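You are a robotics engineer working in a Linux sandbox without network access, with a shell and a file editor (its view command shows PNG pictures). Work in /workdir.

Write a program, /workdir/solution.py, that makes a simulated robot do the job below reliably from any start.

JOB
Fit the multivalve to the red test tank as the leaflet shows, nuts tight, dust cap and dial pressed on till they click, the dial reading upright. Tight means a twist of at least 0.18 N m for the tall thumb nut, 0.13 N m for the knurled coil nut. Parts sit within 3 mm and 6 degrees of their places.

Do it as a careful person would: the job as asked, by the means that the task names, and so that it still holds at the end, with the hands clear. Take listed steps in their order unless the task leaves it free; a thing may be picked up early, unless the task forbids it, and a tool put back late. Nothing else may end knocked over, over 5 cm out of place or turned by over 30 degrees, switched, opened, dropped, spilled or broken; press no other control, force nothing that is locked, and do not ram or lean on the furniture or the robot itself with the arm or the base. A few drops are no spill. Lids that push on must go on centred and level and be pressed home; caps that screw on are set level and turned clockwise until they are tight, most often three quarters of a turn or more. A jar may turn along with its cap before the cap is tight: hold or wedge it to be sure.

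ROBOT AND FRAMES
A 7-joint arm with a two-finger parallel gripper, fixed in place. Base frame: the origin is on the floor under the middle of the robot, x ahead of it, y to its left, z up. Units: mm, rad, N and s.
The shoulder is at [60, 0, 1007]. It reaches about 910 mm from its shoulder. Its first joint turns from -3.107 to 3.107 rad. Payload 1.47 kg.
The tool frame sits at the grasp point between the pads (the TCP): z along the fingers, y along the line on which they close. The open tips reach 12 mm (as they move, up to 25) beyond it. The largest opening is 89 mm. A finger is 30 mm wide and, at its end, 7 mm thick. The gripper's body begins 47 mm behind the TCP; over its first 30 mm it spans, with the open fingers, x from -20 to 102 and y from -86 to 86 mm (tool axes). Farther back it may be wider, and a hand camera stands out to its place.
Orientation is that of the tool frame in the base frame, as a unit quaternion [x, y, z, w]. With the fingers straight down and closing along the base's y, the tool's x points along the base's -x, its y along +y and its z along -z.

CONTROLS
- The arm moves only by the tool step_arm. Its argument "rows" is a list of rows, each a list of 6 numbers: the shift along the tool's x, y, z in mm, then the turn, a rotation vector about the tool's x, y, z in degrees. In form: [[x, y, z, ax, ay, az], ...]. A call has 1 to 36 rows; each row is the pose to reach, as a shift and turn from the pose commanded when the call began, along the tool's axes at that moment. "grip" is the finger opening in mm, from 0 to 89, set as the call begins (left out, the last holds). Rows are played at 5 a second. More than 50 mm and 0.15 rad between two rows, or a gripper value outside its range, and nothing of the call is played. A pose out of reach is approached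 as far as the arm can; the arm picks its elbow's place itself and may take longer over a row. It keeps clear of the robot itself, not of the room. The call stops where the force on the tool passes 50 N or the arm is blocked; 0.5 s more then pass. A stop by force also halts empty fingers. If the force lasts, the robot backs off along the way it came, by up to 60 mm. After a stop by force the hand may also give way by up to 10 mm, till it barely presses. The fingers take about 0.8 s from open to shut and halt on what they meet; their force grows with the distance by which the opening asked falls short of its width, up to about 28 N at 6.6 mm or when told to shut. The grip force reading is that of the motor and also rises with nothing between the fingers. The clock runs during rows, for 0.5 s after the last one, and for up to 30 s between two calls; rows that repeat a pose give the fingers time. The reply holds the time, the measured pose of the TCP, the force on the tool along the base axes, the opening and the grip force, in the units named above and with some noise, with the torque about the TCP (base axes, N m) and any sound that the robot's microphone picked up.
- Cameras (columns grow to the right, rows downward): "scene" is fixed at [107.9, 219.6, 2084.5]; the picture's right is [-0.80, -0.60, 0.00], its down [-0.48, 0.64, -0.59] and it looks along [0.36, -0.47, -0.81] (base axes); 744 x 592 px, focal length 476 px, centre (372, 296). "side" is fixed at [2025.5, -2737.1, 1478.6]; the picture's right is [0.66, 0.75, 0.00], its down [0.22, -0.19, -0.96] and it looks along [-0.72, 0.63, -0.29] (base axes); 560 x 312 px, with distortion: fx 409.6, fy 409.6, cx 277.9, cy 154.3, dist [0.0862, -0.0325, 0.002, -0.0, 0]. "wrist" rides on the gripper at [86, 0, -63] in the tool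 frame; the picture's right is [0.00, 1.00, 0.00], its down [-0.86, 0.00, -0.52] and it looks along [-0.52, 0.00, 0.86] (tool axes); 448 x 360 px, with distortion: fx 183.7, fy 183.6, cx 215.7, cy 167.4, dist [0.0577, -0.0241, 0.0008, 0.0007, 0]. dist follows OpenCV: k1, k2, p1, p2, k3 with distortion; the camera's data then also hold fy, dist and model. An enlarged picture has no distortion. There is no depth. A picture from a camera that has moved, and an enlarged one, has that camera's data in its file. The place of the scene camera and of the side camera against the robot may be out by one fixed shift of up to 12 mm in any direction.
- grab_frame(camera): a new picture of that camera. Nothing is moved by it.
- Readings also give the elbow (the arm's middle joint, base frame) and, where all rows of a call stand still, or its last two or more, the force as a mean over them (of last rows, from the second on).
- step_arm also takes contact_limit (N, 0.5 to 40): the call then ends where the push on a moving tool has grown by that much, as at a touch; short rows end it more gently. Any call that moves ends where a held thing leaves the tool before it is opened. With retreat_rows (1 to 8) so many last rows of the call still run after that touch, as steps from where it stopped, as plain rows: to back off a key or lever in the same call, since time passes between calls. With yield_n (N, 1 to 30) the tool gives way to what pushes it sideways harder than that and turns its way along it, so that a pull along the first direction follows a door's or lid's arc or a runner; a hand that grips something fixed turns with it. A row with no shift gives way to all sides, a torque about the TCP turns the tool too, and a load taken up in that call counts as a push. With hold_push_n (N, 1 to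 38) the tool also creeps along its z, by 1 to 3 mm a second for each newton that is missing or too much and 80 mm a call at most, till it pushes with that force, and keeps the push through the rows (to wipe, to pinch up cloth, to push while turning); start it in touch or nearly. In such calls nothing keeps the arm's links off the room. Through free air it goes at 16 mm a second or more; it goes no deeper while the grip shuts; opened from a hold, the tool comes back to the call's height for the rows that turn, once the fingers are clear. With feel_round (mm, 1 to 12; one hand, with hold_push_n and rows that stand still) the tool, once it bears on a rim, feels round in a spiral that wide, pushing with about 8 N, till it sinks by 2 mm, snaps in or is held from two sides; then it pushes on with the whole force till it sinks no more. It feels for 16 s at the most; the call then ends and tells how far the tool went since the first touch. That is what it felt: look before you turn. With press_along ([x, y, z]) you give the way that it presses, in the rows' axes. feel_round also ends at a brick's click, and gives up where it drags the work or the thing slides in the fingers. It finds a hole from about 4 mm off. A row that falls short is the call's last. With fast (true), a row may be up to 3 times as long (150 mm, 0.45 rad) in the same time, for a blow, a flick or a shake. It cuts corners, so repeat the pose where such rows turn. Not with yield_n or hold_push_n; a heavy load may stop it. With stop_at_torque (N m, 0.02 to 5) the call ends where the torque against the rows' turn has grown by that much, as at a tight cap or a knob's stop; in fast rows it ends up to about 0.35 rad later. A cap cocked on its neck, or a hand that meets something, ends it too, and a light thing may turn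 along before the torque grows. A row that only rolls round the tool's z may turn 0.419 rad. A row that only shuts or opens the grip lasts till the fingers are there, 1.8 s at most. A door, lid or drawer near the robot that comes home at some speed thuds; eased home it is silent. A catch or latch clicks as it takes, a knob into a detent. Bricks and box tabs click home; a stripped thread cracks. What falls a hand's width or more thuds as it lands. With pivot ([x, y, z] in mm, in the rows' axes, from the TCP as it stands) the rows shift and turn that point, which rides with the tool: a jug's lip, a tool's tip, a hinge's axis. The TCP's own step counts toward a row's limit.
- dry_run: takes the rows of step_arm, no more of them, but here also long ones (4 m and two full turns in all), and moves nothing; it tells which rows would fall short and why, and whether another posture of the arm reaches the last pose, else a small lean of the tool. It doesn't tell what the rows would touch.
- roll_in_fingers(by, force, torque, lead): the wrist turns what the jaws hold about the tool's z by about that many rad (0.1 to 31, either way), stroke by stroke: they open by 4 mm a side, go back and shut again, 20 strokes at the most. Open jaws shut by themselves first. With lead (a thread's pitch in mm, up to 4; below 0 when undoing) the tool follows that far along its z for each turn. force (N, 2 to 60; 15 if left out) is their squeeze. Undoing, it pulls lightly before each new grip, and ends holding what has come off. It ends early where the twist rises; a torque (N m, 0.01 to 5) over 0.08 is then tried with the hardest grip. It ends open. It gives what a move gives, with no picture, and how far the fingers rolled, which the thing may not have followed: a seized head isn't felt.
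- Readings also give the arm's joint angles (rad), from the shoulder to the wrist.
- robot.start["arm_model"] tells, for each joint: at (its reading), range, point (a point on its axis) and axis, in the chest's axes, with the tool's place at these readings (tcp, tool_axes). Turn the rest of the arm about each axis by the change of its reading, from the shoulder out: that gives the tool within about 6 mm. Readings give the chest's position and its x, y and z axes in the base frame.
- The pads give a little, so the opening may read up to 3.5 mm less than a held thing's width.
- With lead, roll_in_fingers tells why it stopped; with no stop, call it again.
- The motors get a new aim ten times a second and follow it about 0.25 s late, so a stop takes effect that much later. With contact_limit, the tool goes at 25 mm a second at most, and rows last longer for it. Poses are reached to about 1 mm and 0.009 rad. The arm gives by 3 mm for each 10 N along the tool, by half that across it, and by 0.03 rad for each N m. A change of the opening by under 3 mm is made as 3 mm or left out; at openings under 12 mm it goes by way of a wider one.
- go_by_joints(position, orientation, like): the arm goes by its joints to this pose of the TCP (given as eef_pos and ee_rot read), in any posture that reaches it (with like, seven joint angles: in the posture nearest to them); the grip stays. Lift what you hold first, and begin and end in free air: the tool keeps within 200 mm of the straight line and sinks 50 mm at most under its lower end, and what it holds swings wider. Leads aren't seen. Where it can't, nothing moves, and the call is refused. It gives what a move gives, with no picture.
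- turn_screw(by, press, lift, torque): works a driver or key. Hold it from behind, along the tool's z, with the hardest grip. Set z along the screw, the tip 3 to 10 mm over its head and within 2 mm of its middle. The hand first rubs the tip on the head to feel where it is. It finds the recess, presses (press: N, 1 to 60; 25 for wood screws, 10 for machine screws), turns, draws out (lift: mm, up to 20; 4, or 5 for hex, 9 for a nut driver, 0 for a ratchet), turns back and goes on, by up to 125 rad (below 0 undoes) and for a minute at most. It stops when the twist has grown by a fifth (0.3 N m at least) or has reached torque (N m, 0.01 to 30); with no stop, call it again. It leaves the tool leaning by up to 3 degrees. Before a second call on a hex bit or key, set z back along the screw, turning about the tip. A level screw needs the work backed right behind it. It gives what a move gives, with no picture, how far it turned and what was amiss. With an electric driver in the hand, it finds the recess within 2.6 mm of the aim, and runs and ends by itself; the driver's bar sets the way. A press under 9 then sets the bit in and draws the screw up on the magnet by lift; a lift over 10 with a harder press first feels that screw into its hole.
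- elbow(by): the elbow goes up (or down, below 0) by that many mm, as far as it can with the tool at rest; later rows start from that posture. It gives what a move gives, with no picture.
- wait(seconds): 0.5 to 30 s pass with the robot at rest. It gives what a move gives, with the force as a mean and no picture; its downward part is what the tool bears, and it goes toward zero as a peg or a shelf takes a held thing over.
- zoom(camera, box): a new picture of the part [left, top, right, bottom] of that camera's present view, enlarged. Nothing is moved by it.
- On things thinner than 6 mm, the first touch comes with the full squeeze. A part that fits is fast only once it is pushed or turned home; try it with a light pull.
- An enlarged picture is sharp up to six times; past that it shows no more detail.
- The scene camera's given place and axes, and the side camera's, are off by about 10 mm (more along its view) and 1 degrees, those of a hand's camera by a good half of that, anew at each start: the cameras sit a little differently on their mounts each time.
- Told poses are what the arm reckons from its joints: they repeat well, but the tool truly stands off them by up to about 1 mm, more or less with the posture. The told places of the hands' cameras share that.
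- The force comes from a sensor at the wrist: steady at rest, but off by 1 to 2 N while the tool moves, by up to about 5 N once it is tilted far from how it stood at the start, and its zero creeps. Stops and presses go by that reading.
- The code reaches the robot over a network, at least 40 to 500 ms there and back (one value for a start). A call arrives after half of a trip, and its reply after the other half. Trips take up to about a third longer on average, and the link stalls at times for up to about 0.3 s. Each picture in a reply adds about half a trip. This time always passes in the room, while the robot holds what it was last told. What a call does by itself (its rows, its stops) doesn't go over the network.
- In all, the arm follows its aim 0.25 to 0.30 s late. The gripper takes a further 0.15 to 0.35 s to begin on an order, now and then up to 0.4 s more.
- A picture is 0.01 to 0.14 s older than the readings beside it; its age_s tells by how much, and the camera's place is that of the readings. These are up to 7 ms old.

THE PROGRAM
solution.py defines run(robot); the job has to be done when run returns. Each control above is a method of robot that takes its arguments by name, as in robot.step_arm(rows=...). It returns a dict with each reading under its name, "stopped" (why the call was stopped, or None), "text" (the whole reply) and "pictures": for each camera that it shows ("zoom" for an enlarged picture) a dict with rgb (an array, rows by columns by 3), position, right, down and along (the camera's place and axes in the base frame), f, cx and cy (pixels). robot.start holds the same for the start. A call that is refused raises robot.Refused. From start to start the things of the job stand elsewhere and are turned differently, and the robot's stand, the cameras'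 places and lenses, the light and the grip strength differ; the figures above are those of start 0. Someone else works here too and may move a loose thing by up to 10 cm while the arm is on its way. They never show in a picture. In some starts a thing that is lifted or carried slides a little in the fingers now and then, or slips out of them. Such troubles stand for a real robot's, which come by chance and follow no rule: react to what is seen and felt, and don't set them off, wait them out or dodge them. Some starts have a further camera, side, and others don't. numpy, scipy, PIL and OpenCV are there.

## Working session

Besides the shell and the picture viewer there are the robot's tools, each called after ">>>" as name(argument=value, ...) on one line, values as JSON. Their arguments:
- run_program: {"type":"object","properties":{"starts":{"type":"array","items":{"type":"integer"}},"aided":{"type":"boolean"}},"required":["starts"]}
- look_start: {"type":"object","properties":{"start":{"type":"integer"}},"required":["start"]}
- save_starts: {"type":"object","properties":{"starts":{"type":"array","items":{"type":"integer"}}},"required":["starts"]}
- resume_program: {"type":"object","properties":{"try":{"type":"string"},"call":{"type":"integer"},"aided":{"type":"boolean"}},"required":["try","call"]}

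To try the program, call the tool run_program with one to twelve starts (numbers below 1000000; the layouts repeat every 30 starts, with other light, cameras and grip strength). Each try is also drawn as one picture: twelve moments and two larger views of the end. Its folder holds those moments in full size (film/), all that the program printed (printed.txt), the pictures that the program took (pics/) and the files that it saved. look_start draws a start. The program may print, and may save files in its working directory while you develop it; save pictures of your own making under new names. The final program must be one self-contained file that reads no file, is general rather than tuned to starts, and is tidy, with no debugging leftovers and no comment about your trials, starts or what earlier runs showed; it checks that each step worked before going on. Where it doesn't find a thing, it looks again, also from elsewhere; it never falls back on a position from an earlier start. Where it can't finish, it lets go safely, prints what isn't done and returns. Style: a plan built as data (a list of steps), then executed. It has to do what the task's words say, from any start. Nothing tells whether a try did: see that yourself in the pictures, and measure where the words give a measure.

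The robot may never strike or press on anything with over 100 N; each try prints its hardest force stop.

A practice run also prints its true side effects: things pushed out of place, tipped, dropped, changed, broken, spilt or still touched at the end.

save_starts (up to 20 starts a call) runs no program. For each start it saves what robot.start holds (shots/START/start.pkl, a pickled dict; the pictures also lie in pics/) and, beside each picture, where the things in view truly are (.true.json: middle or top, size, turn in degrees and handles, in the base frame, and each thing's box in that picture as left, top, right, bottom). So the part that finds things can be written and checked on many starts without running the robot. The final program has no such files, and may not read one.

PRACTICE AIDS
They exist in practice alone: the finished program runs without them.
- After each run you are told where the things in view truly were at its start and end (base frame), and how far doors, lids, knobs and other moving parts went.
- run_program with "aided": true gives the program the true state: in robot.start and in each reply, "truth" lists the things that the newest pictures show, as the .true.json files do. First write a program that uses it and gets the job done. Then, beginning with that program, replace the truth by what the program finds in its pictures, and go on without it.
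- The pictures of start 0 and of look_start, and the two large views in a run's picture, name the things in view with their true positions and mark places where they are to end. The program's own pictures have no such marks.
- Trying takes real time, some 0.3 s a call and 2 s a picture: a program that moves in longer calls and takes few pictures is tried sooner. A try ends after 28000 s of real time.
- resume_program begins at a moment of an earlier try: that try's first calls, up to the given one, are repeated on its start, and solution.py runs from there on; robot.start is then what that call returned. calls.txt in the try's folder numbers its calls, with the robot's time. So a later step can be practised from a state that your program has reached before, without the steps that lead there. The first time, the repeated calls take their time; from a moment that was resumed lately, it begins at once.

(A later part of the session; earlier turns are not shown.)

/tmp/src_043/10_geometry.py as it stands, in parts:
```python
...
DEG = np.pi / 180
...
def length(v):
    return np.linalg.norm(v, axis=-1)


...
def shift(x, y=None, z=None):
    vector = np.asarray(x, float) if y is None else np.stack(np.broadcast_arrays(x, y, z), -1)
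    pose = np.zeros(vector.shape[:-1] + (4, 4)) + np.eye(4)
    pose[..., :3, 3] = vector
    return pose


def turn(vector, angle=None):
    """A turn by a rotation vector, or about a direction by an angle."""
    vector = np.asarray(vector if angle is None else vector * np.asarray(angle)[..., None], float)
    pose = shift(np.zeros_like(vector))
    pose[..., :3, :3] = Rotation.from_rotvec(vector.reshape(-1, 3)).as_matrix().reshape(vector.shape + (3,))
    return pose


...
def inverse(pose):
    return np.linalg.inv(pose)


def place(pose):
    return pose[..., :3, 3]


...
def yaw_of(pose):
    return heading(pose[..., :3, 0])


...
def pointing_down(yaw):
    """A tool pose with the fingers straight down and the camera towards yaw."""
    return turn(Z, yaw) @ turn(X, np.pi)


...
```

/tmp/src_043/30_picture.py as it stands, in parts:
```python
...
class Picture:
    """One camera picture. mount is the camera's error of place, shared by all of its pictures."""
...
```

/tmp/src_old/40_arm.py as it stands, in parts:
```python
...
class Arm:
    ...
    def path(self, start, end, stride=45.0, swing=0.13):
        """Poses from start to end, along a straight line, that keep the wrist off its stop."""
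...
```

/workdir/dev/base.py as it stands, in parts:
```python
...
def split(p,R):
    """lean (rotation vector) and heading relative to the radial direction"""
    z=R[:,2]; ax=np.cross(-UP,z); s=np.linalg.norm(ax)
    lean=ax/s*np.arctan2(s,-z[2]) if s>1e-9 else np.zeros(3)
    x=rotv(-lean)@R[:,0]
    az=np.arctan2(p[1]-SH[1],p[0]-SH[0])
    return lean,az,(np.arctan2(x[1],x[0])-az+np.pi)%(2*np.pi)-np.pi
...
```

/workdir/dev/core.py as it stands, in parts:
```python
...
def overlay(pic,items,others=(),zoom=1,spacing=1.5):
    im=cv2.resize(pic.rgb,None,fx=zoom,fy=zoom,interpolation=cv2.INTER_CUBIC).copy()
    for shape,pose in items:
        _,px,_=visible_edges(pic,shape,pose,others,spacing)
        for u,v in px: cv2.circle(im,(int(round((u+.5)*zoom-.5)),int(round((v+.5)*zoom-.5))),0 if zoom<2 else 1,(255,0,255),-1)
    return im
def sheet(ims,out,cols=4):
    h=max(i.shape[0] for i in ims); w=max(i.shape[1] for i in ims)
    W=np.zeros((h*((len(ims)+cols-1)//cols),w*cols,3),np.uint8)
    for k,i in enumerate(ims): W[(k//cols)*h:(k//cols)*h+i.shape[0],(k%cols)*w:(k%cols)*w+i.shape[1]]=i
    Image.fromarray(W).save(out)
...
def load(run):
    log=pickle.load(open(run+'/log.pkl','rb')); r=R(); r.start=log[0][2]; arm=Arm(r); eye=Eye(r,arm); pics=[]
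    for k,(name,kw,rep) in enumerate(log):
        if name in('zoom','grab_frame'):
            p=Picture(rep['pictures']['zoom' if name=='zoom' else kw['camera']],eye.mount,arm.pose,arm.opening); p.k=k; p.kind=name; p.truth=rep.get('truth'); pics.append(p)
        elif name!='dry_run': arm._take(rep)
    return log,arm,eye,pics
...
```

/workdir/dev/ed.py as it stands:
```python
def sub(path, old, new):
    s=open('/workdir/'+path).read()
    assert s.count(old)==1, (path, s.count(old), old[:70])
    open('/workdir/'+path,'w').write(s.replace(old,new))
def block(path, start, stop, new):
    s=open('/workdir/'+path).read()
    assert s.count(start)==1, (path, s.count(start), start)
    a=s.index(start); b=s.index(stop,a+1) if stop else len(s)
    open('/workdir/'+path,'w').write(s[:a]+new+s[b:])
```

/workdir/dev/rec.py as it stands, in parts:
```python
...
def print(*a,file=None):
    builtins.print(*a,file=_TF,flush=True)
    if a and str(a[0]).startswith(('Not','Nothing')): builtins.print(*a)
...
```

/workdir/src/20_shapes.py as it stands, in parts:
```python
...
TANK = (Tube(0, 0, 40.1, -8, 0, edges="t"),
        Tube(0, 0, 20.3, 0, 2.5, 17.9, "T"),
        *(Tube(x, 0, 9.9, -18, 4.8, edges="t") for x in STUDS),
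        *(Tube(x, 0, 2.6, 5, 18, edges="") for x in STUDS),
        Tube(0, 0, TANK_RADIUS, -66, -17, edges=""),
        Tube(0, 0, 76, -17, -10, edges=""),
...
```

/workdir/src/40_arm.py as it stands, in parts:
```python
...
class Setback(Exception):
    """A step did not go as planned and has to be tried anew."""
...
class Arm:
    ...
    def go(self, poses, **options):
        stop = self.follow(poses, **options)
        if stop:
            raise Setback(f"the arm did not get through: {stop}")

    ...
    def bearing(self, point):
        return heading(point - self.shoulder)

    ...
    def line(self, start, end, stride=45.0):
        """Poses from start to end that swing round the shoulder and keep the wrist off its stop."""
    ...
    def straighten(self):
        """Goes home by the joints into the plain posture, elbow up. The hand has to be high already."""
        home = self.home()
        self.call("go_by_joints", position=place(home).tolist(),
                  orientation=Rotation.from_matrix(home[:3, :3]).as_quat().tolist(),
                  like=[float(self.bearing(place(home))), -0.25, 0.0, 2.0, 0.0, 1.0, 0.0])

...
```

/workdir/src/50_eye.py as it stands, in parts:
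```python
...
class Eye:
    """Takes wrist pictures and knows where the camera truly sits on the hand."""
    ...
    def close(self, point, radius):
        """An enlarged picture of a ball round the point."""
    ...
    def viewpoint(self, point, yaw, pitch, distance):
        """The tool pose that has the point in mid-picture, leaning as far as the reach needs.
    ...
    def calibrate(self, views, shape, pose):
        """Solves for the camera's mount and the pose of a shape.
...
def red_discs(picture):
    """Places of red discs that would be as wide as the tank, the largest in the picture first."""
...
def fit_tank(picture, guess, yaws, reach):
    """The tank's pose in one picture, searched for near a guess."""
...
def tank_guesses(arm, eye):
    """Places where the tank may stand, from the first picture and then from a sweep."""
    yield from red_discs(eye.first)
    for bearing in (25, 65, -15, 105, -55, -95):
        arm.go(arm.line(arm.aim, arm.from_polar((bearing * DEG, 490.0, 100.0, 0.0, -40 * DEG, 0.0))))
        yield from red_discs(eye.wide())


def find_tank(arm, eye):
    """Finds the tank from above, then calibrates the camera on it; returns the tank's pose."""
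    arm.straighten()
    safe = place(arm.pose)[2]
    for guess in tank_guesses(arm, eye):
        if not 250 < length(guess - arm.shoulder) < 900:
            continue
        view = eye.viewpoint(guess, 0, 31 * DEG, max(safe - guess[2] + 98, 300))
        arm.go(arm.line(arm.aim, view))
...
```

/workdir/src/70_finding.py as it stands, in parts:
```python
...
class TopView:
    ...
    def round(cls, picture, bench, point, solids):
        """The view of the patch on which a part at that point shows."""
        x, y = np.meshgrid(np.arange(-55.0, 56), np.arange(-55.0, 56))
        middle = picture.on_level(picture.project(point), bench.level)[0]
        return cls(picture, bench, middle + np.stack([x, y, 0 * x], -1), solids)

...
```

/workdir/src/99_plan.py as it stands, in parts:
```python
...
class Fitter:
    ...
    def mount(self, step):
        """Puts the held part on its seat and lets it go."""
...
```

```bash
cd /workdir && ls runs/044_start29 && ls runs/044_start29/pics | wc -l && ls runs/044_start29/pics | head -60 | tr '\n' ' ' && echo && sed -n 1,110p runs/044_start29/calls.txt | cut -c1-170
```

```text
calls.txt
film
film.png
pics
printed.txt
solution.py
164
000_scene.json 000_scene.png 000_side.json 000_side.png 000_wrist.json 000_wrist.png 004_wrist.json 004_wrist.png 006_wrist.json 006_wrist.png 007_zoom.json 007_zoom.png 010_zoom.json 010_zoom.png 012_zoom.json 012_zoom.png 015_zoom.json 015_zoom.png 018_zoom.json 018_zoom.png 021_zoom.json 021_zoom.png 023_wrist.json 023_wrist.png 026_wrist.json 026_wrist.png 029_wrist.json 029_wrist.png 030_zoom.json 030_zoom.png 032_zoom.json 032_zoom.png 035_zoom.json 035_zoom.png 038_zoom.json 038_zoom.png 041_zoom.json 041_zoom.png 044_zoom.json 044_zoom.png 048_wrist.json 048_wrist.png 049_zoom.json 049_zoom.png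 050_zoom.json 050_zoom.png 051_zoom.json 051_zoom.png 053_zoom.json 053_zoom.png 054_zoom.json 054_zoom.png 056_zoom.json 056_zoom.png 057_zoom.json 057_zoom.png 059_zoom.json 059_zoom.png 060_zoom.json 060_zoom.png 
1 3.7 s go_by_joints
2 7.5 s step_arm
3 7.8 s grab_frame
4 10.4 s step_arm
5 10.7 s grab_frame
6 11.1 s zoom
7 13.6 s step_arm
8 13.8 s zoom
9 16.0 s step_arm
10 16.3 s zoom
11 21.0 s step_arm
12 21.3 s zoom
13 26.1 s step_arm
14 26.4 s zoom
15 31.1 s step_arm
16 31.4 s zoom
17 36.0 s step_arm
18 36.3 s grab_frame
19 40.7 s step_arm
20 41.0 s grab_frame
21 43.4 s step_arm
22 43.7 s grab_frame
23 44.1 s zoom
24 46.8 s step_arm
25 47.1 s zoom
26 49.4 s step_arm
27 49.7 s zoom
28 54.4 s step_arm
29 54.7 s zoom
30 59.5 s step_arm
31 59.8 s zoom
32 64.5 s step_arm
33 64.8 s zoom
34 67.6 s step_arm
35 72.7 s step_arm
36 73.0 s grab_frame
37 74.0 s zoom
38 75.7 s zoom
39 78.9 s zoom
40 83.7 s zoom
41 87.1 s zoom
42 90.8 s zoom
43 94.8 s zoom
44 97.4 s zoom
45 100.1 s zoom
46 101.5 s step_arm
47 105.0 s step_arm
48 107.0 s go_by_joints
49 107.3 s dry_run
50 112.8 s step_arm
51 113.1 s grab_frame
52 114.0 s zoom
53 131.8 s step_arm
54 132.3 s dry_run
55 137.0 s step_arm
56 137.3 s grab_frame
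57 138.3 s zoom
58 143.0 s step_arm
59 143.3 s dry_run
60 147.3 s step_arm
61 147.6 s dry_run
62 147.9 s zoom
63 150.5 s step_arm
64 152.3 s step_arm
65 166.9 s step_arm
66 167.3 s dry_run
67 169.8 s step_arm
68 170.1 s grab_frame
69 171.1 s zoom
70 175.3 s step_arm
71 175.6 s dry_run
72 178.9 s step_arm
73 179.2 s dry_run
74 179.4 s zoom
75 181.0 s step_arm
76 183.4 s step_arm
77 185.1 s step_arm
78 186.7 s step_arm
79 188.9 s step_arm
80 190.6 s step_arm
81 205.6 s step_arm
82 206.1 s dry_run
83 208.8 s step_arm
84 209.1 s grab_frame
85 210.1 s zoom
86 214.6 s step_arm
87 214.9 s dry_run
88 217.9 s step_arm
89 218.2 s dry_run
90 218.5 s zoom
91 220.0 s step_arm
92 222.5 s step_arm
93 224.1 s step_arm
94 226.0 s step_arm
95 228.2 s step_arm
96 230.1 s step_arm
97 243.8 s step_arm
98 244.3 s dry_run
99 246.8 s step_arm
100 247.1 s grab_frame
101 247.9 s zoom
102 252.5 s step_arm
103 252.8 s dry_run
104 255.8 s step_arm
105 256.1 s dry_run
106 256.4 s zoom
107 257.9 s step_arm
108 260.7 s step_arm
109 262.6 s step_arm
110 264.2 s step_arm
```

View /workdir/runs/044_start29/film.png

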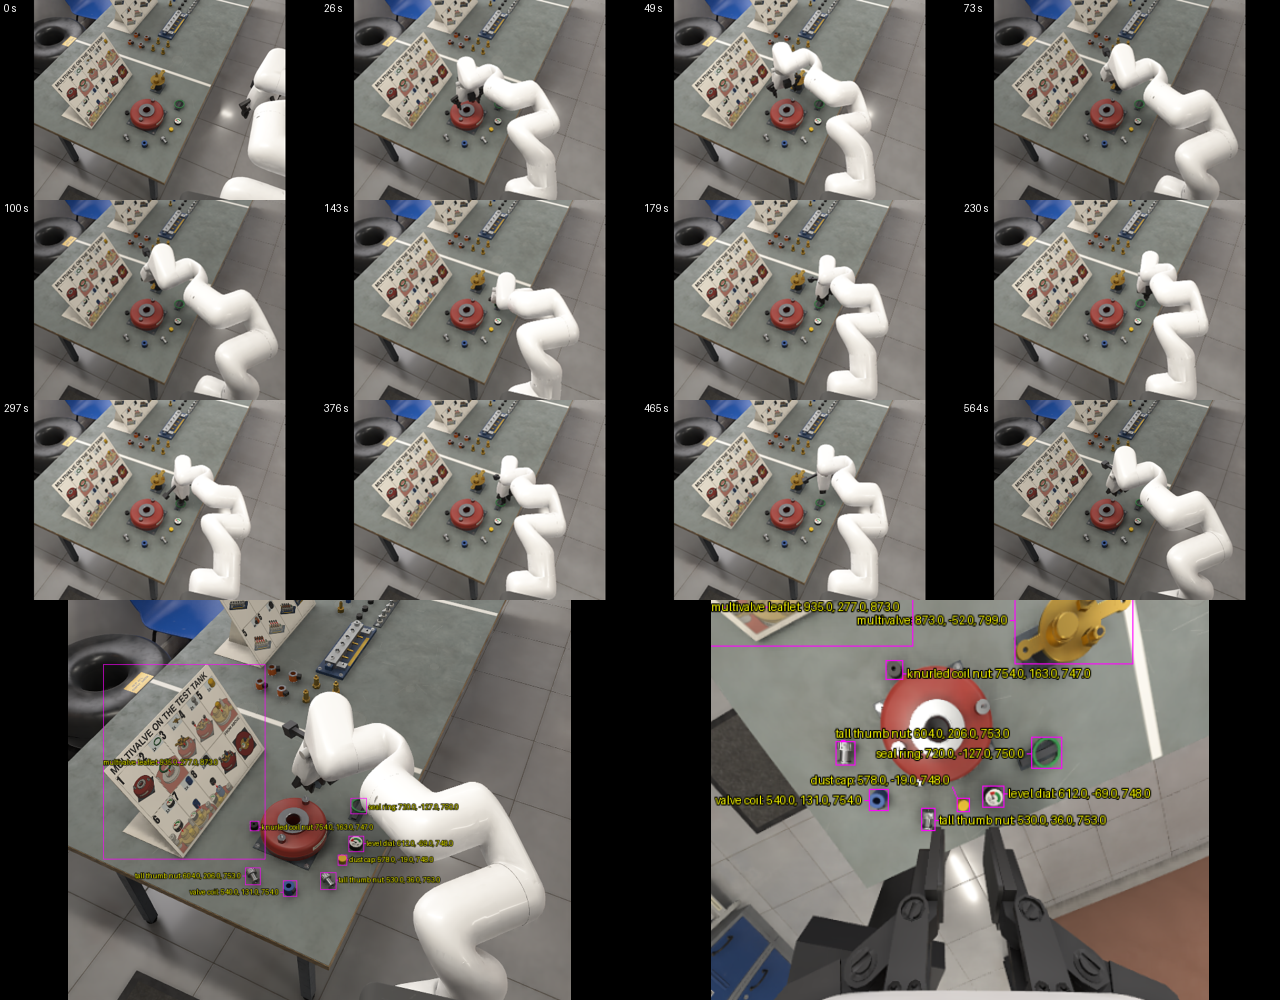

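```bash
cd /workdir && python3 - <<'E'
from PIL import Image
names=['007','010','012','015','018','021','030','032','035','038','041','044']
ims=[Image.open(f'runs/044_start29/pics/{n}_zoom.png').convert('RGB') for n in names]
print(ims[0].size)
w,h=380,305
W=Image.new('RGB',(w*4,h*3))
for k,i in enumerate(ims): W.paste(i.resize((w,h)),((k%4)*w,(k//4)*h))
W.save('/tmp/a.png')
E
cat runs/044_start29/pics/010_zoom.json; cat dev/rec.py
```

```text
(448, 358)
{"position": [699.7, 59.9, 1029.1], "right": [0.0981, -0.9952, -0.0016], "down": [-0.9937, -0.098, 0.0531], "along": [-0.053, -0.0036, -0.9986], "f": 487.0, "cx": 225.9, "cy": 180.3, "age_s": 0.043}import pickle, time, traceback
np.set_printoptions(precision=2, suppress=True, linewidth=160)
KNOWN=['mean force','time','eef_pos','ee_rot','contact_force','ft_torque','opening','finger_force','joint angles','elbow',"joints allow a turn about the tool's z of",'chest position','chest axes','truth']
import builtins
_TF=open('trace.txt','w')
def print(*a,file=None):
    builtins.print(*a,file=_TF,flush=True)
    if a and str(a[0]).startswith(('Not','Nothing')): builtins.print(*a)
LIMITS=[1300,5000]
class Rec:
    """Records all calls of a run."""
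    def __init__(s, robot):
        s._r = robot; s.t0 = time.time(); s.start = robot.start; s.Refused = robot.Refused; s.log = [('start', {}, robot.start)]
    def __getattr__(s, name):
        def call(**kw):
            if len(s.log) > LIMITS[0] or time.time() - s.t0 > LIMITS[1]: raise SystemError('dev abort')
            r = getattr(s._r, name)(**kw)
            s.log.append((name, kw, r if name in ('zoom', 'grab_frame') else {k: v for k, v in r.items() if k != 'pictures'}))
            extra = [l for l in r['text'].split('\n') if l.split(':')[0] not in KNOWN and 'every row is in reach' not in l and 'changed by as much' not in l and 'stops so far' not in l]
            if extra and name not in ('zoom', 'grab_frame'): print('   !!', len(s.log) - 1, name, [e[:200] for e in extra])
            return r
        return call
    def dump(s): pickle.dump(s.log, open('log.pkl', 'wb'))
def say(arm, t=''):
    r = arm.reply; print(t, 't', r['time'], 'p', r['eef_pos'], 'F', arm.force, 'T', r['ft_torque'], 'w', r['opening'], r['finger_force'])
def truth_of(robot, name):
    for _, _, r in robot.log[::-1]:
        t = [o for o in r.get('truth') or [] if o['name'] == name]
        if t: return t
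def rel(a, b):
    g = gap(a, b); return np.r_[g[:3], g[3:] / DEG]
```

View /tmp/a.png

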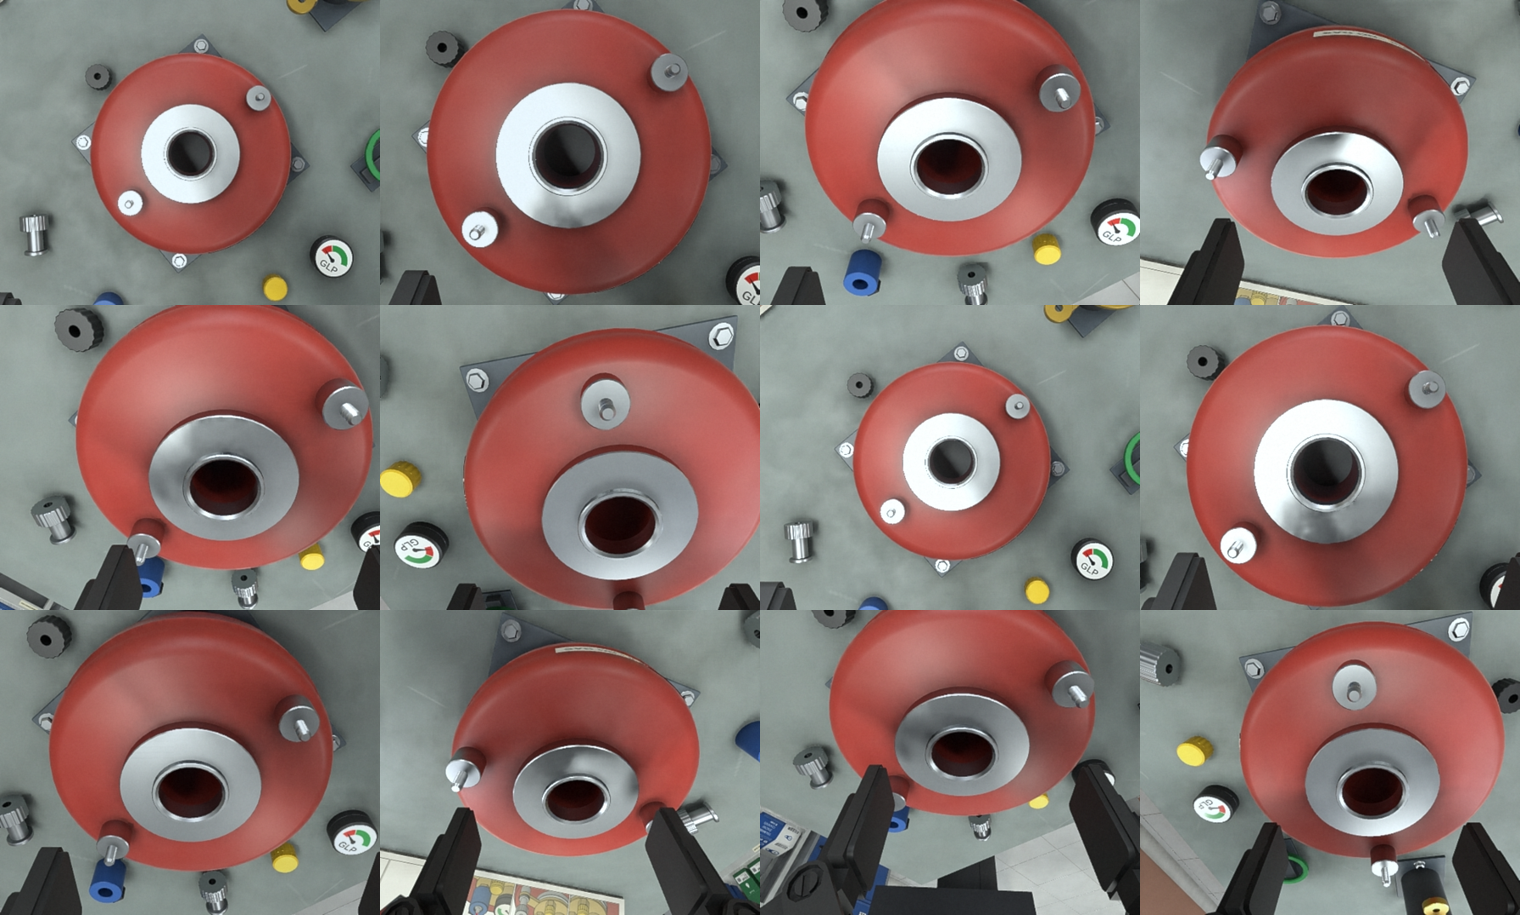

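```bash
cd /workdir && cat runs/044_start29/pics/000_wrist.json; echo; cat > dev/t30.py <<'E'
import sys; sys.path.insert(0,'/workdir/dev')
from core import *
def data_of(run,name):
    d=json.load(open(f'{run}/pics/{name}.json')); d['rgb']=np.array(Image.open(f'{run}/pics/{name}.png').convert('RGB')); return d
ON_HAND=shift(86,0,-63); ON_HAND[:3,:3]=Rotation.from_matrix(np.c_[[0,1,0],[-.857,0,-.515],[-.515,0,.857]]).as_matrix()
def eye_of(run):
    eye=Eye.__new__(Eye); eye.mount=np.zeros(6); eye.on_hand=ON_HAND; return eye
def pic_of(run,name,eye,opening=88.8):
    p=Picture(data_of(run,name),eye.mount); p.tool=p.told@inverse(ON_HAND); p.opening=opening; return p
if __name__=='__main__':
    run='/workdir/runs/044_start29'; eye=eye_of(run); ims=[]
    T=shift(873,-52,810)@turn(Z*-45*DEG)@shift(-213.5,-40,0); print('true',place(T))
    for wide,names in (('006_wrist',['007','010','012','015','018','021']),('029_wrist',['030','032','035','038','041','044'])):
        disc=red_discs(pic_of(run,wide,eye))[0]; print('disc',disc)
        p=pic_of(run,names[0]+'_zoom',eye); fit=fit_tank(p,disc,np.arange(0,360,4)*DEG,15); print(' first',place(fit.pose),yaw_of(fit.pose)/DEG,fit.quality); ims.append(overlay(p,[(TANK,fit.pose)]))
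        pose,views=shift(place(fit.pose))@turn(Z*yaw_of(fit.pose)),[]
        for n,error in zip(names[1:],(0.3,0.3,0,0,0)):
            p=pic_of(run,n+'_zoom',eye); yaws=[yaw_of(pose)+o*DEG for o in (-3,0,3,177,180,183)]
            fit=fit_tank(p,place(pose),yaws,10); pose=shift(place(fit.pose))@turn(Z*yaw_of(fit.pose)); views.append((p,fit.pose,error))
            print(' ',n,place(fit.pose),'%.1f q%.2f n%d'%(yaw_of(fit.pose)/DEG,fit.quality,fit.count)); ims.append(overlay(p,[(TANK,fit.pose)]))
        fit=eye.calibrate(views,TANK,pose); print(' cal',place(fit.pose),yaw_of(fit.pose)/DEG,fit.quality,eye.mount[:3],eye.mount[3:]/DEG)
    sheet([cv2.resize(i,(380,305),interpolation=cv2.INTER_AREA) for i in ims],'/tmp/a.png')
E
python3 dev/t30.py
```

```text
{"position": [268.1, -266.5, 1155.0], "right": [-0.002, 1.0, 0.0028], "down": [0.8557, 0.0003, 0.5175], "along": [0.5175, 0.0034, -0.8557], "f": 183.7, "cx": 215.7, "cy": 167.4, "fy": 183.6, "dist": [0.0577, -0.0241, 0.0008, 0.0007, 0], "model": "radial", "age_s": 0.024}
true [693.75  70.68 810.  ]
disc [685.84  58.53 793.72]
 first [686.1   59.52 798.79] -44.86597647976917 0.8794547879964351
  010 [686.03  60.77 800.58] -44.8 q0.96 n238
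  012 [682.77  59.94 806.06] -44.8 q0.86 n235
  015 [689.64  81.23 793.11] -45.4 q0.25 n233
  018 [672.1   70.45 776.08] 131.8 q0.21 n236
  021 [662.56  78.38 785.89] 128.1 q0.18 n204
 cal [662.94  71.22 749.77] 130.658517010446 0.12639062014235022 [-2.37 -2.22 19.52] [1.42 0.38 0.24]
disc [698.58  60.25 778.17]
 first [698.1   60.26 779.02] -45.099635027669855 0.8625859233263147
  032 [692.15  62.2  780.45] -45.1 q0.91 n238
  035 [685.13  60.78 790.87] -44.4 q0.51 n234
  038 [674.31  67.99 795.49] 138.0 q0.22 n229
  041 [677.63  61.31 786.4 ] -45.1 q0.83 n232
  044 [686.17  58.82 790.22] -49.1 q0.16 n236
 cal [685.76  61.9  811.03] -44.925356642071904 0.451553812078443 [-0.5   0.28 -4.69] [ 0.18 -0.25  0.33]
```

```bash
cd /workdir && cat > /tmp/q.py <<'E'
import glob,pickle,sys
sys.path.insert(0,'/workdir/dev')
from core import *
rows={}
for f in sorted(glob.glob('/workdir/runs/0[34][0-9]_*/state0.pkl')):
    try: st=pickle.load(open(f,'rb'))
    except Exception: continue
    rows[f.split('start')[1].split('/')[0]]=np.r_[st['mount'][:3],st['mount'][3:]/DEG]
M=np.array(list(rows.values())); print(len(M),'sd',M.std(0),'max',np.abs(M).max(0))
E
python3 /tmp/q.py; ls -d runs/*/ | wc -l; ls runs/044_start20/pics | grep png | head -14 | tr '\n' ' '; du -sh runs; df -h /workdir | tail -1
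```

```text
71 sd [3.17 3.17 7.76 0.39 0.35 0.21] max [11.46  8.21 19.59  1.59  0.95  0.59]
150
000_scene.png 000_side.png 000_wrist.png 003_wrist.png 005_zoom.png 007_zoom.png 010_zoom.png 013_zoom.png 015_zoom.png 018_zoom.png 022_wrist.png 023_zoom.png 024_zoom.png 025_zoom.png 14G	runs
/dev/vda        252G   15G   67G  19% /
```

```bash
cd /workdir && grep -n -i "stop\|force" runs/044_start25/calls.txt runs/044_start25/printed.txt | head; tail -5 runs/044_start25/calls.txt
```

```text
492 1302.0 s step_arm
493 1302.3 s zoom
494 1305.0 s step_arm
495 1305.5 s dry_run
496 1309.0 s step_arm
```

```bash
cd /workdir && cat > /tmp/e.py <<'E'
import sys; sys.path.insert(0,'/workdir/dev')
from ed import *
s=open('/workdir/src/50_eye.py').read()
i=s.index('def find_tank(arm, eye):')
s=s[:i]+'''def tank_views(arm, eye, pose):
    """Looks at the tank from five sides; yields each view in which it is made out, as calibrate needs it."""
    tools = [eye.viewpoint(place(pose), 0, pitch * DEG, 230) for pitch in (28, -15)]
    tools += list(shift(place(pose) + 70 * Z) @ pointing_down(arm.bearing(place(pose)) + np.array([-2.1, 0, 2.1])))
    for tool, error in zip(tools, (0.3, 0.3, 0, 0, 0)):
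        arm.go(arm.line(arm.aim, tool))
        yaws = yaw_of(pose) + np.array([-3, 0, 3, 177, 180, 183]) * DEG
        # Until the camera is calibrated, the tank seems to move as the hand turns.
        point = place(pose)
        for radius, reach in ((85, 10), (120, 40), (85, 10)):
            picture = eye.close(point, radius)
            fit = fit_tank(picture, point, yaws, reach)
            if fit.quality > SURE_FIT:
                point = place(fit.pose)
                if radius < 100:
                    pose = shift(point) @ turn(Z * yaw_of(fit.pose))
                    yield picture, fit.pose, error
                    break


def find_tank(arm, eye):
    """Finds the tank from above, then calibrates the camera on it; returns the tank's pose."""
    arm.straighten()
    safe = place(arm.pose)[2]
    for guess in tank_guesses(arm, eye):
        if not 250 < length(guess - arm.shoulder) < 900:
            continue
        view = eye.viewpoint(guess, 0, 31 * DEG, max(safe - guess[2] + 98, 300))
        arm.go(arm.line(arm.aim, view))
        discs = [disc for disc in red_discs(eye.wide()) if length(disc - guess) < 200]
        if not discs:
            continue
        fit = fit_tank(eye.close(discs[0], 125), discs[0], np.arange(0, 360, 4) * DEG, 15)
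        views = list(tank_views(arm, eye, fit.pose)) if fit.quality > 0.4 else []
        if len(views) >= 4:
            pose = views[-1][1]
            fit = eye.calibrate(views, TANK, shift(place(pose)) @ turn(Z * yaw_of(pose)))
            if fit.quality > SURE_FIT:
                return fit.pose
            eye.mount[:] = 0
    raise Setback("the tank was not found")


'''
open('/tmp/50_new.py','w').write(s)
E
python3 /tmp/e.py; cat > dev/t31.py <<'E'
import sys; sys.path.insert(0,'/workdir/dev')
from t30 import *
import time
runs={}
for run in sorted(glob.glob('/workdir/runs/0[34][0-9]_*')):
    if int(run.split('/')[-1][:3])>=35 and os.path.isdir(run+'/pics'): runs[run.split('start')[1]]=run
for s,run in list(runs.items())[int(sys.argv[1])::2]:
    names=sorted(os.path.basename(f)[:-4] for f in glob.glob(run+'/pics/*.png')); zooms=[n for n in names if 'zoom' in n][:6]
    if len(zooms)<6: continue
    wide=[n for n in names if 'wrist' in n and n<zooms[0]][-1]; eye=eye_of(run)
    d=red_discs(pic_of(run,wide,eye))
    if not d: continue
    fit=fit_tank(pic_of(run,zooms[0],eye),d[0],np.arange(0,360,4)*DEG,15); q0=fit.quality; pose=shift(place(fit.pose))@turn(Z*yaw_of(fit.pose)); views=[]; qs=[]; off=[]; wideq=[]
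    for n,error in zip(zooms[1:],(0.3,0.3,0,0,0)):
        p=pic_of(run,n,eye); yaws=[yaw_of(pose)+o*DEG for o in (-3,0,3,177,180,183)]
        a=fit_tank(p,place(pose),yaws,10); b=fit_tank(p,place(pose),yaws,40); fit=a if a.quality>0.6 else b
        qs.append(a.quality); wideq.append(b.quality); off.append(length(place(fit.pose)-place(pose)))
        if fit.quality>0.5: pose=shift(place(fit.pose))@turn(Z*yaw_of(fit.pose)); views.append((p,fit.pose,error))
    fit=eye.calibrate(views,TANK,pose)
    print(s,'%.2f'%q0,np.array(qs),np.array(wideq),'off %.0f'%max(off),'cal %.2f z %.1f'%(fit.quality,place(fit.pose)[2]),eye.mount[:3].round(),flush=True)
E
(OMP_NUM_THREADS=1 timeout 550 python3 dev/t31.py 0 > /tmp/o0.txt 2>&1 & OMP_NUM_THREADS=1 timeout 550 python3 dev/t31.py 1 > /tmp/o1.txt 2>&1; wait); cat /tmp/o0.txt /tmp/o1.txt | cut -c1-130
```

```text
11 0.88 [0.94 0.88 0.85 0.88 0.89] [0.94 0.88 0.85 0.88 0.89] off 13 cal 0.82 z 809.4 [-3. -2. -6.]
17 0.87 [0.95 0.87 0.82 0.86 0.85] [0.95 0.87 0.82 0.86 0.85] off 16 cal 0.85 z 809.9 [  1.  -2. -13.]
19 0.92 [0.96 0.86 0.86 0.86 0.9 ] [0.96 0.86 0.86 0.86 0.9 ] off 5 cal 0.85 z 810.3 [ 3.  3. -2.]
46 0.88 [0.97 0.87 0.86 0.9  0.89] [0.97 0.87 0.86 0.9  0.89] off 11 cal 0.88 z 811.3 [ 4. -0. -1.]
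7 0.86 [0.96 0.88 0.88 0.89 0.91] [0.96 0.88 0.88 0.89 0.91] off 13 cal 0.87 z 809.8 [ -1.  -0. -10.]
0 0.85 [0.97 0.88 0.89 0.89 0.9 ] [0.97 0.88 0.89 0.89 0.9 ] off 3 cal 0.88 z 811.8 [ 1. -0.  2.]
10 0.85 [0.9  0.8  0.79 0.87 0.85] [0.9  0.8  0.79 0.87 0.85] off 9 cal 0.82 z 809.3 [-0. -2. -3.]
14 0.84 [0.97 0.88 0.9  0.87 0.89] [0.97 0.88 0.9  0.87 0.89] off 6 cal 0.88 z 809.6 [-0. -2. -1.]
16 0.89 [0.96 0.88 0.86 0.91 0.89] [0.96 0.88 0.86 0.91 0.89] off 11 cal 0.87 z 810.1 [ 2. -8.  4.]
3 0.86 [0.96 0.88 0.87 0.89 0.9 ] [0.96 0.88 0.87 0.89 0.9 ] off 17 cal 0.87 z 810.5 [-2. -5. -9.]
5 0.93 [0.88 0.79 0.81 0.81 0.41] [0.88 0.79 0.82 0.81 0.83] off 20 cal 0.79 z 810.4 [ 2. -4. -9.]
60 0.85 [0.98 0.88 0.43 0.87 0.89] [0.98 0.88 0.84 0.87 0.89] off 16 cal 0.86 z 809.7 [  3.  -2. -13.]
62 0.86 [0.96 0.87 0.85 0.9  0.93] [0.96 0.87 0.85 0.9  0.93] off 13 cal 0.86 z 809.7 [5. 6. 2.]
64 0.87 [0.92 0.85 0.84 0.84 0.88] [0.92 0.85 0.84 0.84 0.88] off 4 cal 0.83 z 810.3 [-0.  4. -5.]
66 0.89 [0.94 0.87 0.88 0.88 0.89] [0.94 0.87 0.88 0.88 0.89] off 6 cal 0.86 z 809.8 [ 0.  1. -7.]
68 0.86 [0.95 0.9  0.87 0.88 0.9 ] [0.95 0.9  0.87 0.88 0.9 ] off 11 cal 0.88 z 809.7 [ 1. -3. -8.]
70 0.86 [0.96 0.86 0.86 0.91 0.9 ] [0.96 0.86 0.86 0.91 0.9 ] off 11 cal 0.87 z 809.8 [ 2. -3. 13.]
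72 0.84 [0.96 0.88 0.87 0.91 0.89] [0.96 0.88 0.87 0.91 0.89] off 10 cal 0.87 z 809.5 [ 2. -2. -4.]
74 0.83 [0.96 0.87 0.87 0.87 0.89] [0.96 0.87 0.87 0.87 0.89] off 15 cal 0.84 z 809.8 [ 6. -1. 11.]
76 0.83 [0.95 0.87 0.89 0.9  0.89] [0.95 0.87 0.89 0.9  0.89] off 15 cal 0.87 z 809.3 [-4. -3. -8.]
78 0.93 [0.93 0.84 0.87 0.87 0.88] [0.93 0.84 0.87 0.87 0.88] off 10 cal 0.84 z 808.5 [-5.  2.  4.]
79 0.90 [0.95 0.87 0.87 0.9  0.89] [0.95 0.87 0.87 0.9  0.89] off 8 cal 0.88 z 809.3 [-0.  4.  4.]
91 0.92 [0.97 0.89 0.87 0.91 0.89] [0.97 0.89 0.87 0.91 0.89] off 4 cal 0.89 z 809.3 [ 2.  3. -2.]
95 0.96 [0.95 0.84 0.89 0.87 0.88] [0.95 0.84 0.89 0.87 0.88] off 12 cal 0.87 z 809.5 [ 0.  7. -1.]
99 0.93 [0.89 0.81 0.85 0.84 0.83] [0.89 0.81 0.85 0.84 0.83] off 5 cal 0.81 z 810.2 [ 3. -1.  4.]
121 0.85 [0.97 0.88 0.86 0.88 0.88] [0.97 0.88 0.86 0.88 0.88] off 11 cal 0.86 z 809.7 [ 5. -2. -0.]
123 0.86 [0.96 0.88 0.89 0.91 0.9 ] [0.96 0.88 0.89 0.91 0.9 ] off 5 cal 0.89 z 810.5 [-0. -3.  1.]
127 0.93 [0.95 0.86 0.89 0.88 0.91] [0.95 0.86 0.89 0.88 0.91] off 11 cal 0.87 z 810.1 [-1.  3.  6.]
130 0.87 [0.93 0.83 0.85 0.86 0.9 ] [0.93 0.83 0.85 0.86 0.9 ] off 13 cal 0.85 z 809.9 [  2.  -0. -12.]
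134 0.85 [0.95 0.84 0.85 0.87 0.85] [0.95 0.84 0.86 0.87 0.85] off 16 cal 0.83 z 810.6 [ 7. -8.  6.]
138 0.91 [0.95 0.87 0.87 0.28 0.89] [0.95 0.87 0.87 0.89 0.89] off 19 cal 0.88 z 809.8 [-1.  1. 15.]
151 0.88 [0.96 0.89 0.86 0.88 0.89] [0.96 0.89 0.86 0.88 0.89] off 5 cal 0.88 z 809.3 [ 0.  1. -4.]
155 0.97 [0.96 0.83 0.89 0.87 0.89] [0.96 0.83 0.89 0.87 0.89] off 12 cal 0.86 z 810.0 [1. 2. 6.]
159 0.97 [0.95 0.87 0.88 0.9  0.88] [0.95 0.87 0.88 0.9  0.88] off 10 cal 0.86 z 810.3 [-4.  4.  2.]
20 0.84 [0.94 0.86 0.88 0.87 0.85] [0.94 0.86 0.88 0.87 0.85] off 13 cal 0.86 z 810.2 [  2.   9. -11.]
22 0.91 [0.97 0.87 0.87 0.89 0.9 ] [0.97 0.87 0.87 0.89 0.9 ] off 12 cal 0.86 z 810.2 [3. 1. 8.]
24 0.84 [0.95 0.84 0.87 0.91 0.9 ] [0.95 0.84 0.87 0.91 0.9 ] off 5 cal 0.86 z 810.1 [-2. -1. -2.]
26 0.87 [0.93 0.86 0.82 0.88 0.86] [0.93 0.86 0.82 0.88 0.86] off 16 cal 0.84 z 810.4 [ 6.  4. -5.]
28 0.91 [0.93 0.84 0.86 0.88 0.87] [0.93 0.84 0.86 0.88 0.87] off 8 cal 0.86 z 809.7 [ 1.  1. -7.]
13 0.84 [0.96 0.88 0.87 0.9  0.91] [0.96 0.88 0.87 0.9  0.91] off 13 cal 0.85 z 809.4 [ -2.  -1. -10.]
18 0.92 [0.95 0.86 0.88 0.88 0.89] [0.95 0.86 0.88 0.88 0.89] off 9 cal 0.86 z 809.3 [-2.  4.  2.]
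37 0.81 [0.96 0.87 0.86 0.89 0.89] [0.96 0.87 0.86 0.89 0.89] off 11 cal 0.87 z 809.8 [-2.  0. -9.]
6 0.88 [0.96 0.87 0.29 0.89 0.91] [0.96 0.87 0.88 0.89 0.91] off 17 cal 0.88 z 809.4 [ 5. -3. 20.]
8 0.89 [0.92 0.87 0.9  0.89 0.91] [0.92 0.87 0.9  0.89 0.91] off 11 cal 0.87 z 809.8 [-1. -4. -3.]
1 0.82 [0.96 0.88 0.87 0.91 0.89] [0.96 0.88 0.87 0.91 0.89] off 4 cal 0.87 z 810.1 [ 1. -2.  5.]
12 0.81 [0.95 0.46 0.37 0.46 0.88] [0.95 0.85 0.84 0.88 0.88] off 20 cal 0.86 z 810.3 [  4.  -1. -15.]
15 0.86 [0.95 0.85 0.85 0.87 0.9 ] [0.95 0.85 0.85 0.87 0.9 ] off 12 cal 0.87 z 810.0 [-4. -3. -5.]
2 0.87 [0.96 0.87 0.87 0.9  0.91] [0.96 0.87 0.87 0.9  0.91] off 12 cal 0.88 z 810.0 [ 7.  3. -7.]
4 0.91 [0.94 0.85 0.84 0.85 0.89] [0.94 0.85 0.84 0.85 0.89] off 18 cal 0.82 z 810.0 [ -2.  -3. -12.]
9 0.93 [0.96 0.85 0.87 0.9  0.87] [0.96 0.85 0.87 0.9  0.87] off 17 cal 0.87 z 809.8 [ 4. -6. -3.]
61 0.87 [0.95 0.87 0.88 0.91 0.91] [0.95 0.87 0.88 0.91 0.91] off 9 cal 0.88 z 810.2 [-4. -0.  8.]
63 0.89 [0.95 0.89 0.87 0.91 0.9 ] [0.95 0.89 0.87 0.91 0.9 ] off 13 cal 0.87 z 809.6 [  2.  -0. -11.]
65 0.90 [0.92 0.81 0.85 0.87 0.37] [0.92 0.81 0.86 0.88 0.9 ] off 21 cal 0.85 z 810.1 [  0.  -6. -10.]
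67 0.85 [0.91 0.84 0.81 0.83 0.85] [0.91 0.84 0.81 0.83 0.85] off 12 cal 0.83 z 809.6 [ 0. -2. -7.]
69 0.92 [0.92 0.81 0.89 0.84 0.86] [0.92 0.81 0.89 0.84 0.86] off 14 cal 0.83 z 809.4 [6. 2. 7.]
71 0.90 [0.93 0.86 0.46 0.86 0.9 ] [0.93 0.86 0.85 0.86 0.9 ] off 18 cal 0.85 z 809.8 [-11.   1.  -6.]
73 0.84 [0.95 0.88 0.88 0.9  0.9 ] [0.95 0.88 0.88 0.9  0.9 ] off 5 cal 0.87 z 810.1 [-2. -1. -2.]
75 0.96 [0.95 0.86 0.88 0.9  0.91] [0.95 0.86 0.88 0.9  0.91] off 9 cal 0.83 z 810.4 [-4. -0. -4.]
77 0.86 [0.95 0.88 0.88 0.9  0.9 ] [0.95 0.88 0.88 0.9  0.9 ] off 4 cal 0.87 z 811.1 [ 2.  4. -7.]
100 0.81 [0.95 0.84 0.88 0.87 0.9 ] [0.95 0.84 0.88 0.87 0.9 ] off 16 cal 0.87 z 810.2 [-2. -7. -5.]
90 0.86 [0.96 0.88 0.87 0.87 0.89] [0.96 0.88 0.87 0.87 0.89] off 9 cal 0.87 z 810.0 [-2. -2. -4.]
93 0.85 [0.96 0.87 0.87 0.88 0.88] [0.96 0.87 0.87 0.88 0.88] off 14 cal 0.87 z 810.0 [-1. -1. -9.]
97 0.92 [0.95 0.85 0.85 0.85 0.88] [0.95 0.85 0.85 0.85 0.88] off 5 cal 0.85 z 810.9 [ 0. -0.  7.]
120 0.92 [0.91 0.88 0.39 0.37 0.84] [0.91 0.88 0.8  0.84 0.84] off 18 cal 0.79 z 809.2 [  4.  -1. -17.]
122 0.83 [0.96 0.86 0.87 0.9  0.89] [0.96 0.86 0.87 0.9  0.89] off 3 cal 0.87 z 809.1 [-1.  4. -8.]
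124 0.85 [0.96 0.88 0.87 0.89 0.9 ] [0.96 0.88 0.87 0.89 0.9 ] off 12 cal 0.86 z 807.1 [ -0.   2. -13.]
128 0.87 [0.96 0.89 0.86 0.88 0.89] [0.96 0.89 0.86 0.88 0.89] off 10 cal 0.85 z 808.6 [-1. -2. -8.]
133 0.87 [0.94 0.86 0.86 0.88 0.88] [0.94 0.86 0.86 0.88 0.88] off 7 cal 0.85 z 810.5 [ 2. -6.  8.]
136 0.93 [0.97 0.44 0.79 0.89 0.45] [0.97 0.87 0.86 0.89 0.9 ] off 21 cal 0.87 z 809.5 [ -2.  -2. -15.]
150 0.86 [0.97 0.89 0.86 0.88 0.9 ] [0.97 0.89 0.86 0.88 0.9 ] off 10 cal 0.86 z 811.2 [ 4. -2. -3.]
152 0.84 [0.96 0.88 0.87 0.89 0.9 ] [0.96 0.88 0.87 0.89 0.9 ] off 3 cal 0.86 z 808.5 [-1.  0.  3.]
156 0.89 [0.95 0.86 0.89 0.89 0.91] [0.95 0.86 0.89 0.89 0.91] off 7 cal 0.88 z 809.9 [-1.  4.  1.]
161 0.89 [0.95 0.87 0.83 0.89 0.88] [0.95 0.87 0.83 0.89 0.88] off 6 cal 0.86 z 809.6 [ 2.  3. -6.]
21 0.93 [0.96 0.87 0.88 0.9  0.9 ] [0.96 0.87 0.88 0.9  0.9 ] off 9 cal 0.84 z 809.4 [-3. -4. -3.]
23 0.86 [0.95 0.85 0.84 0.9  0.91] [0.95 0.85 0.84 0.9  0.91] off 4 cal 0.85 z 809.9 [-2.  2.  0.]
25 0.92 [0.96 0.88 0.91 0.9  0.9 ] [0.96 0.88 0.91 0.9  0.9 ] off 8 cal 0.89 z 809.4 [ 3.  2. -2.]
27 0.93 [0.95 0.86 0.88 0.91 0.9 ] [0.95 0.86 0.88 0.91 0.9 ] off 10 cal 0.87 z 810.5 [ 2. -1. 10.]
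29 0.88 [0.96 0.86 0.25 0.17 0.16] [0.96 0.86 0.87 0.89 0.9 ] off 25 cal 0.87 z 810.4 [-8. -7. -9.]
```

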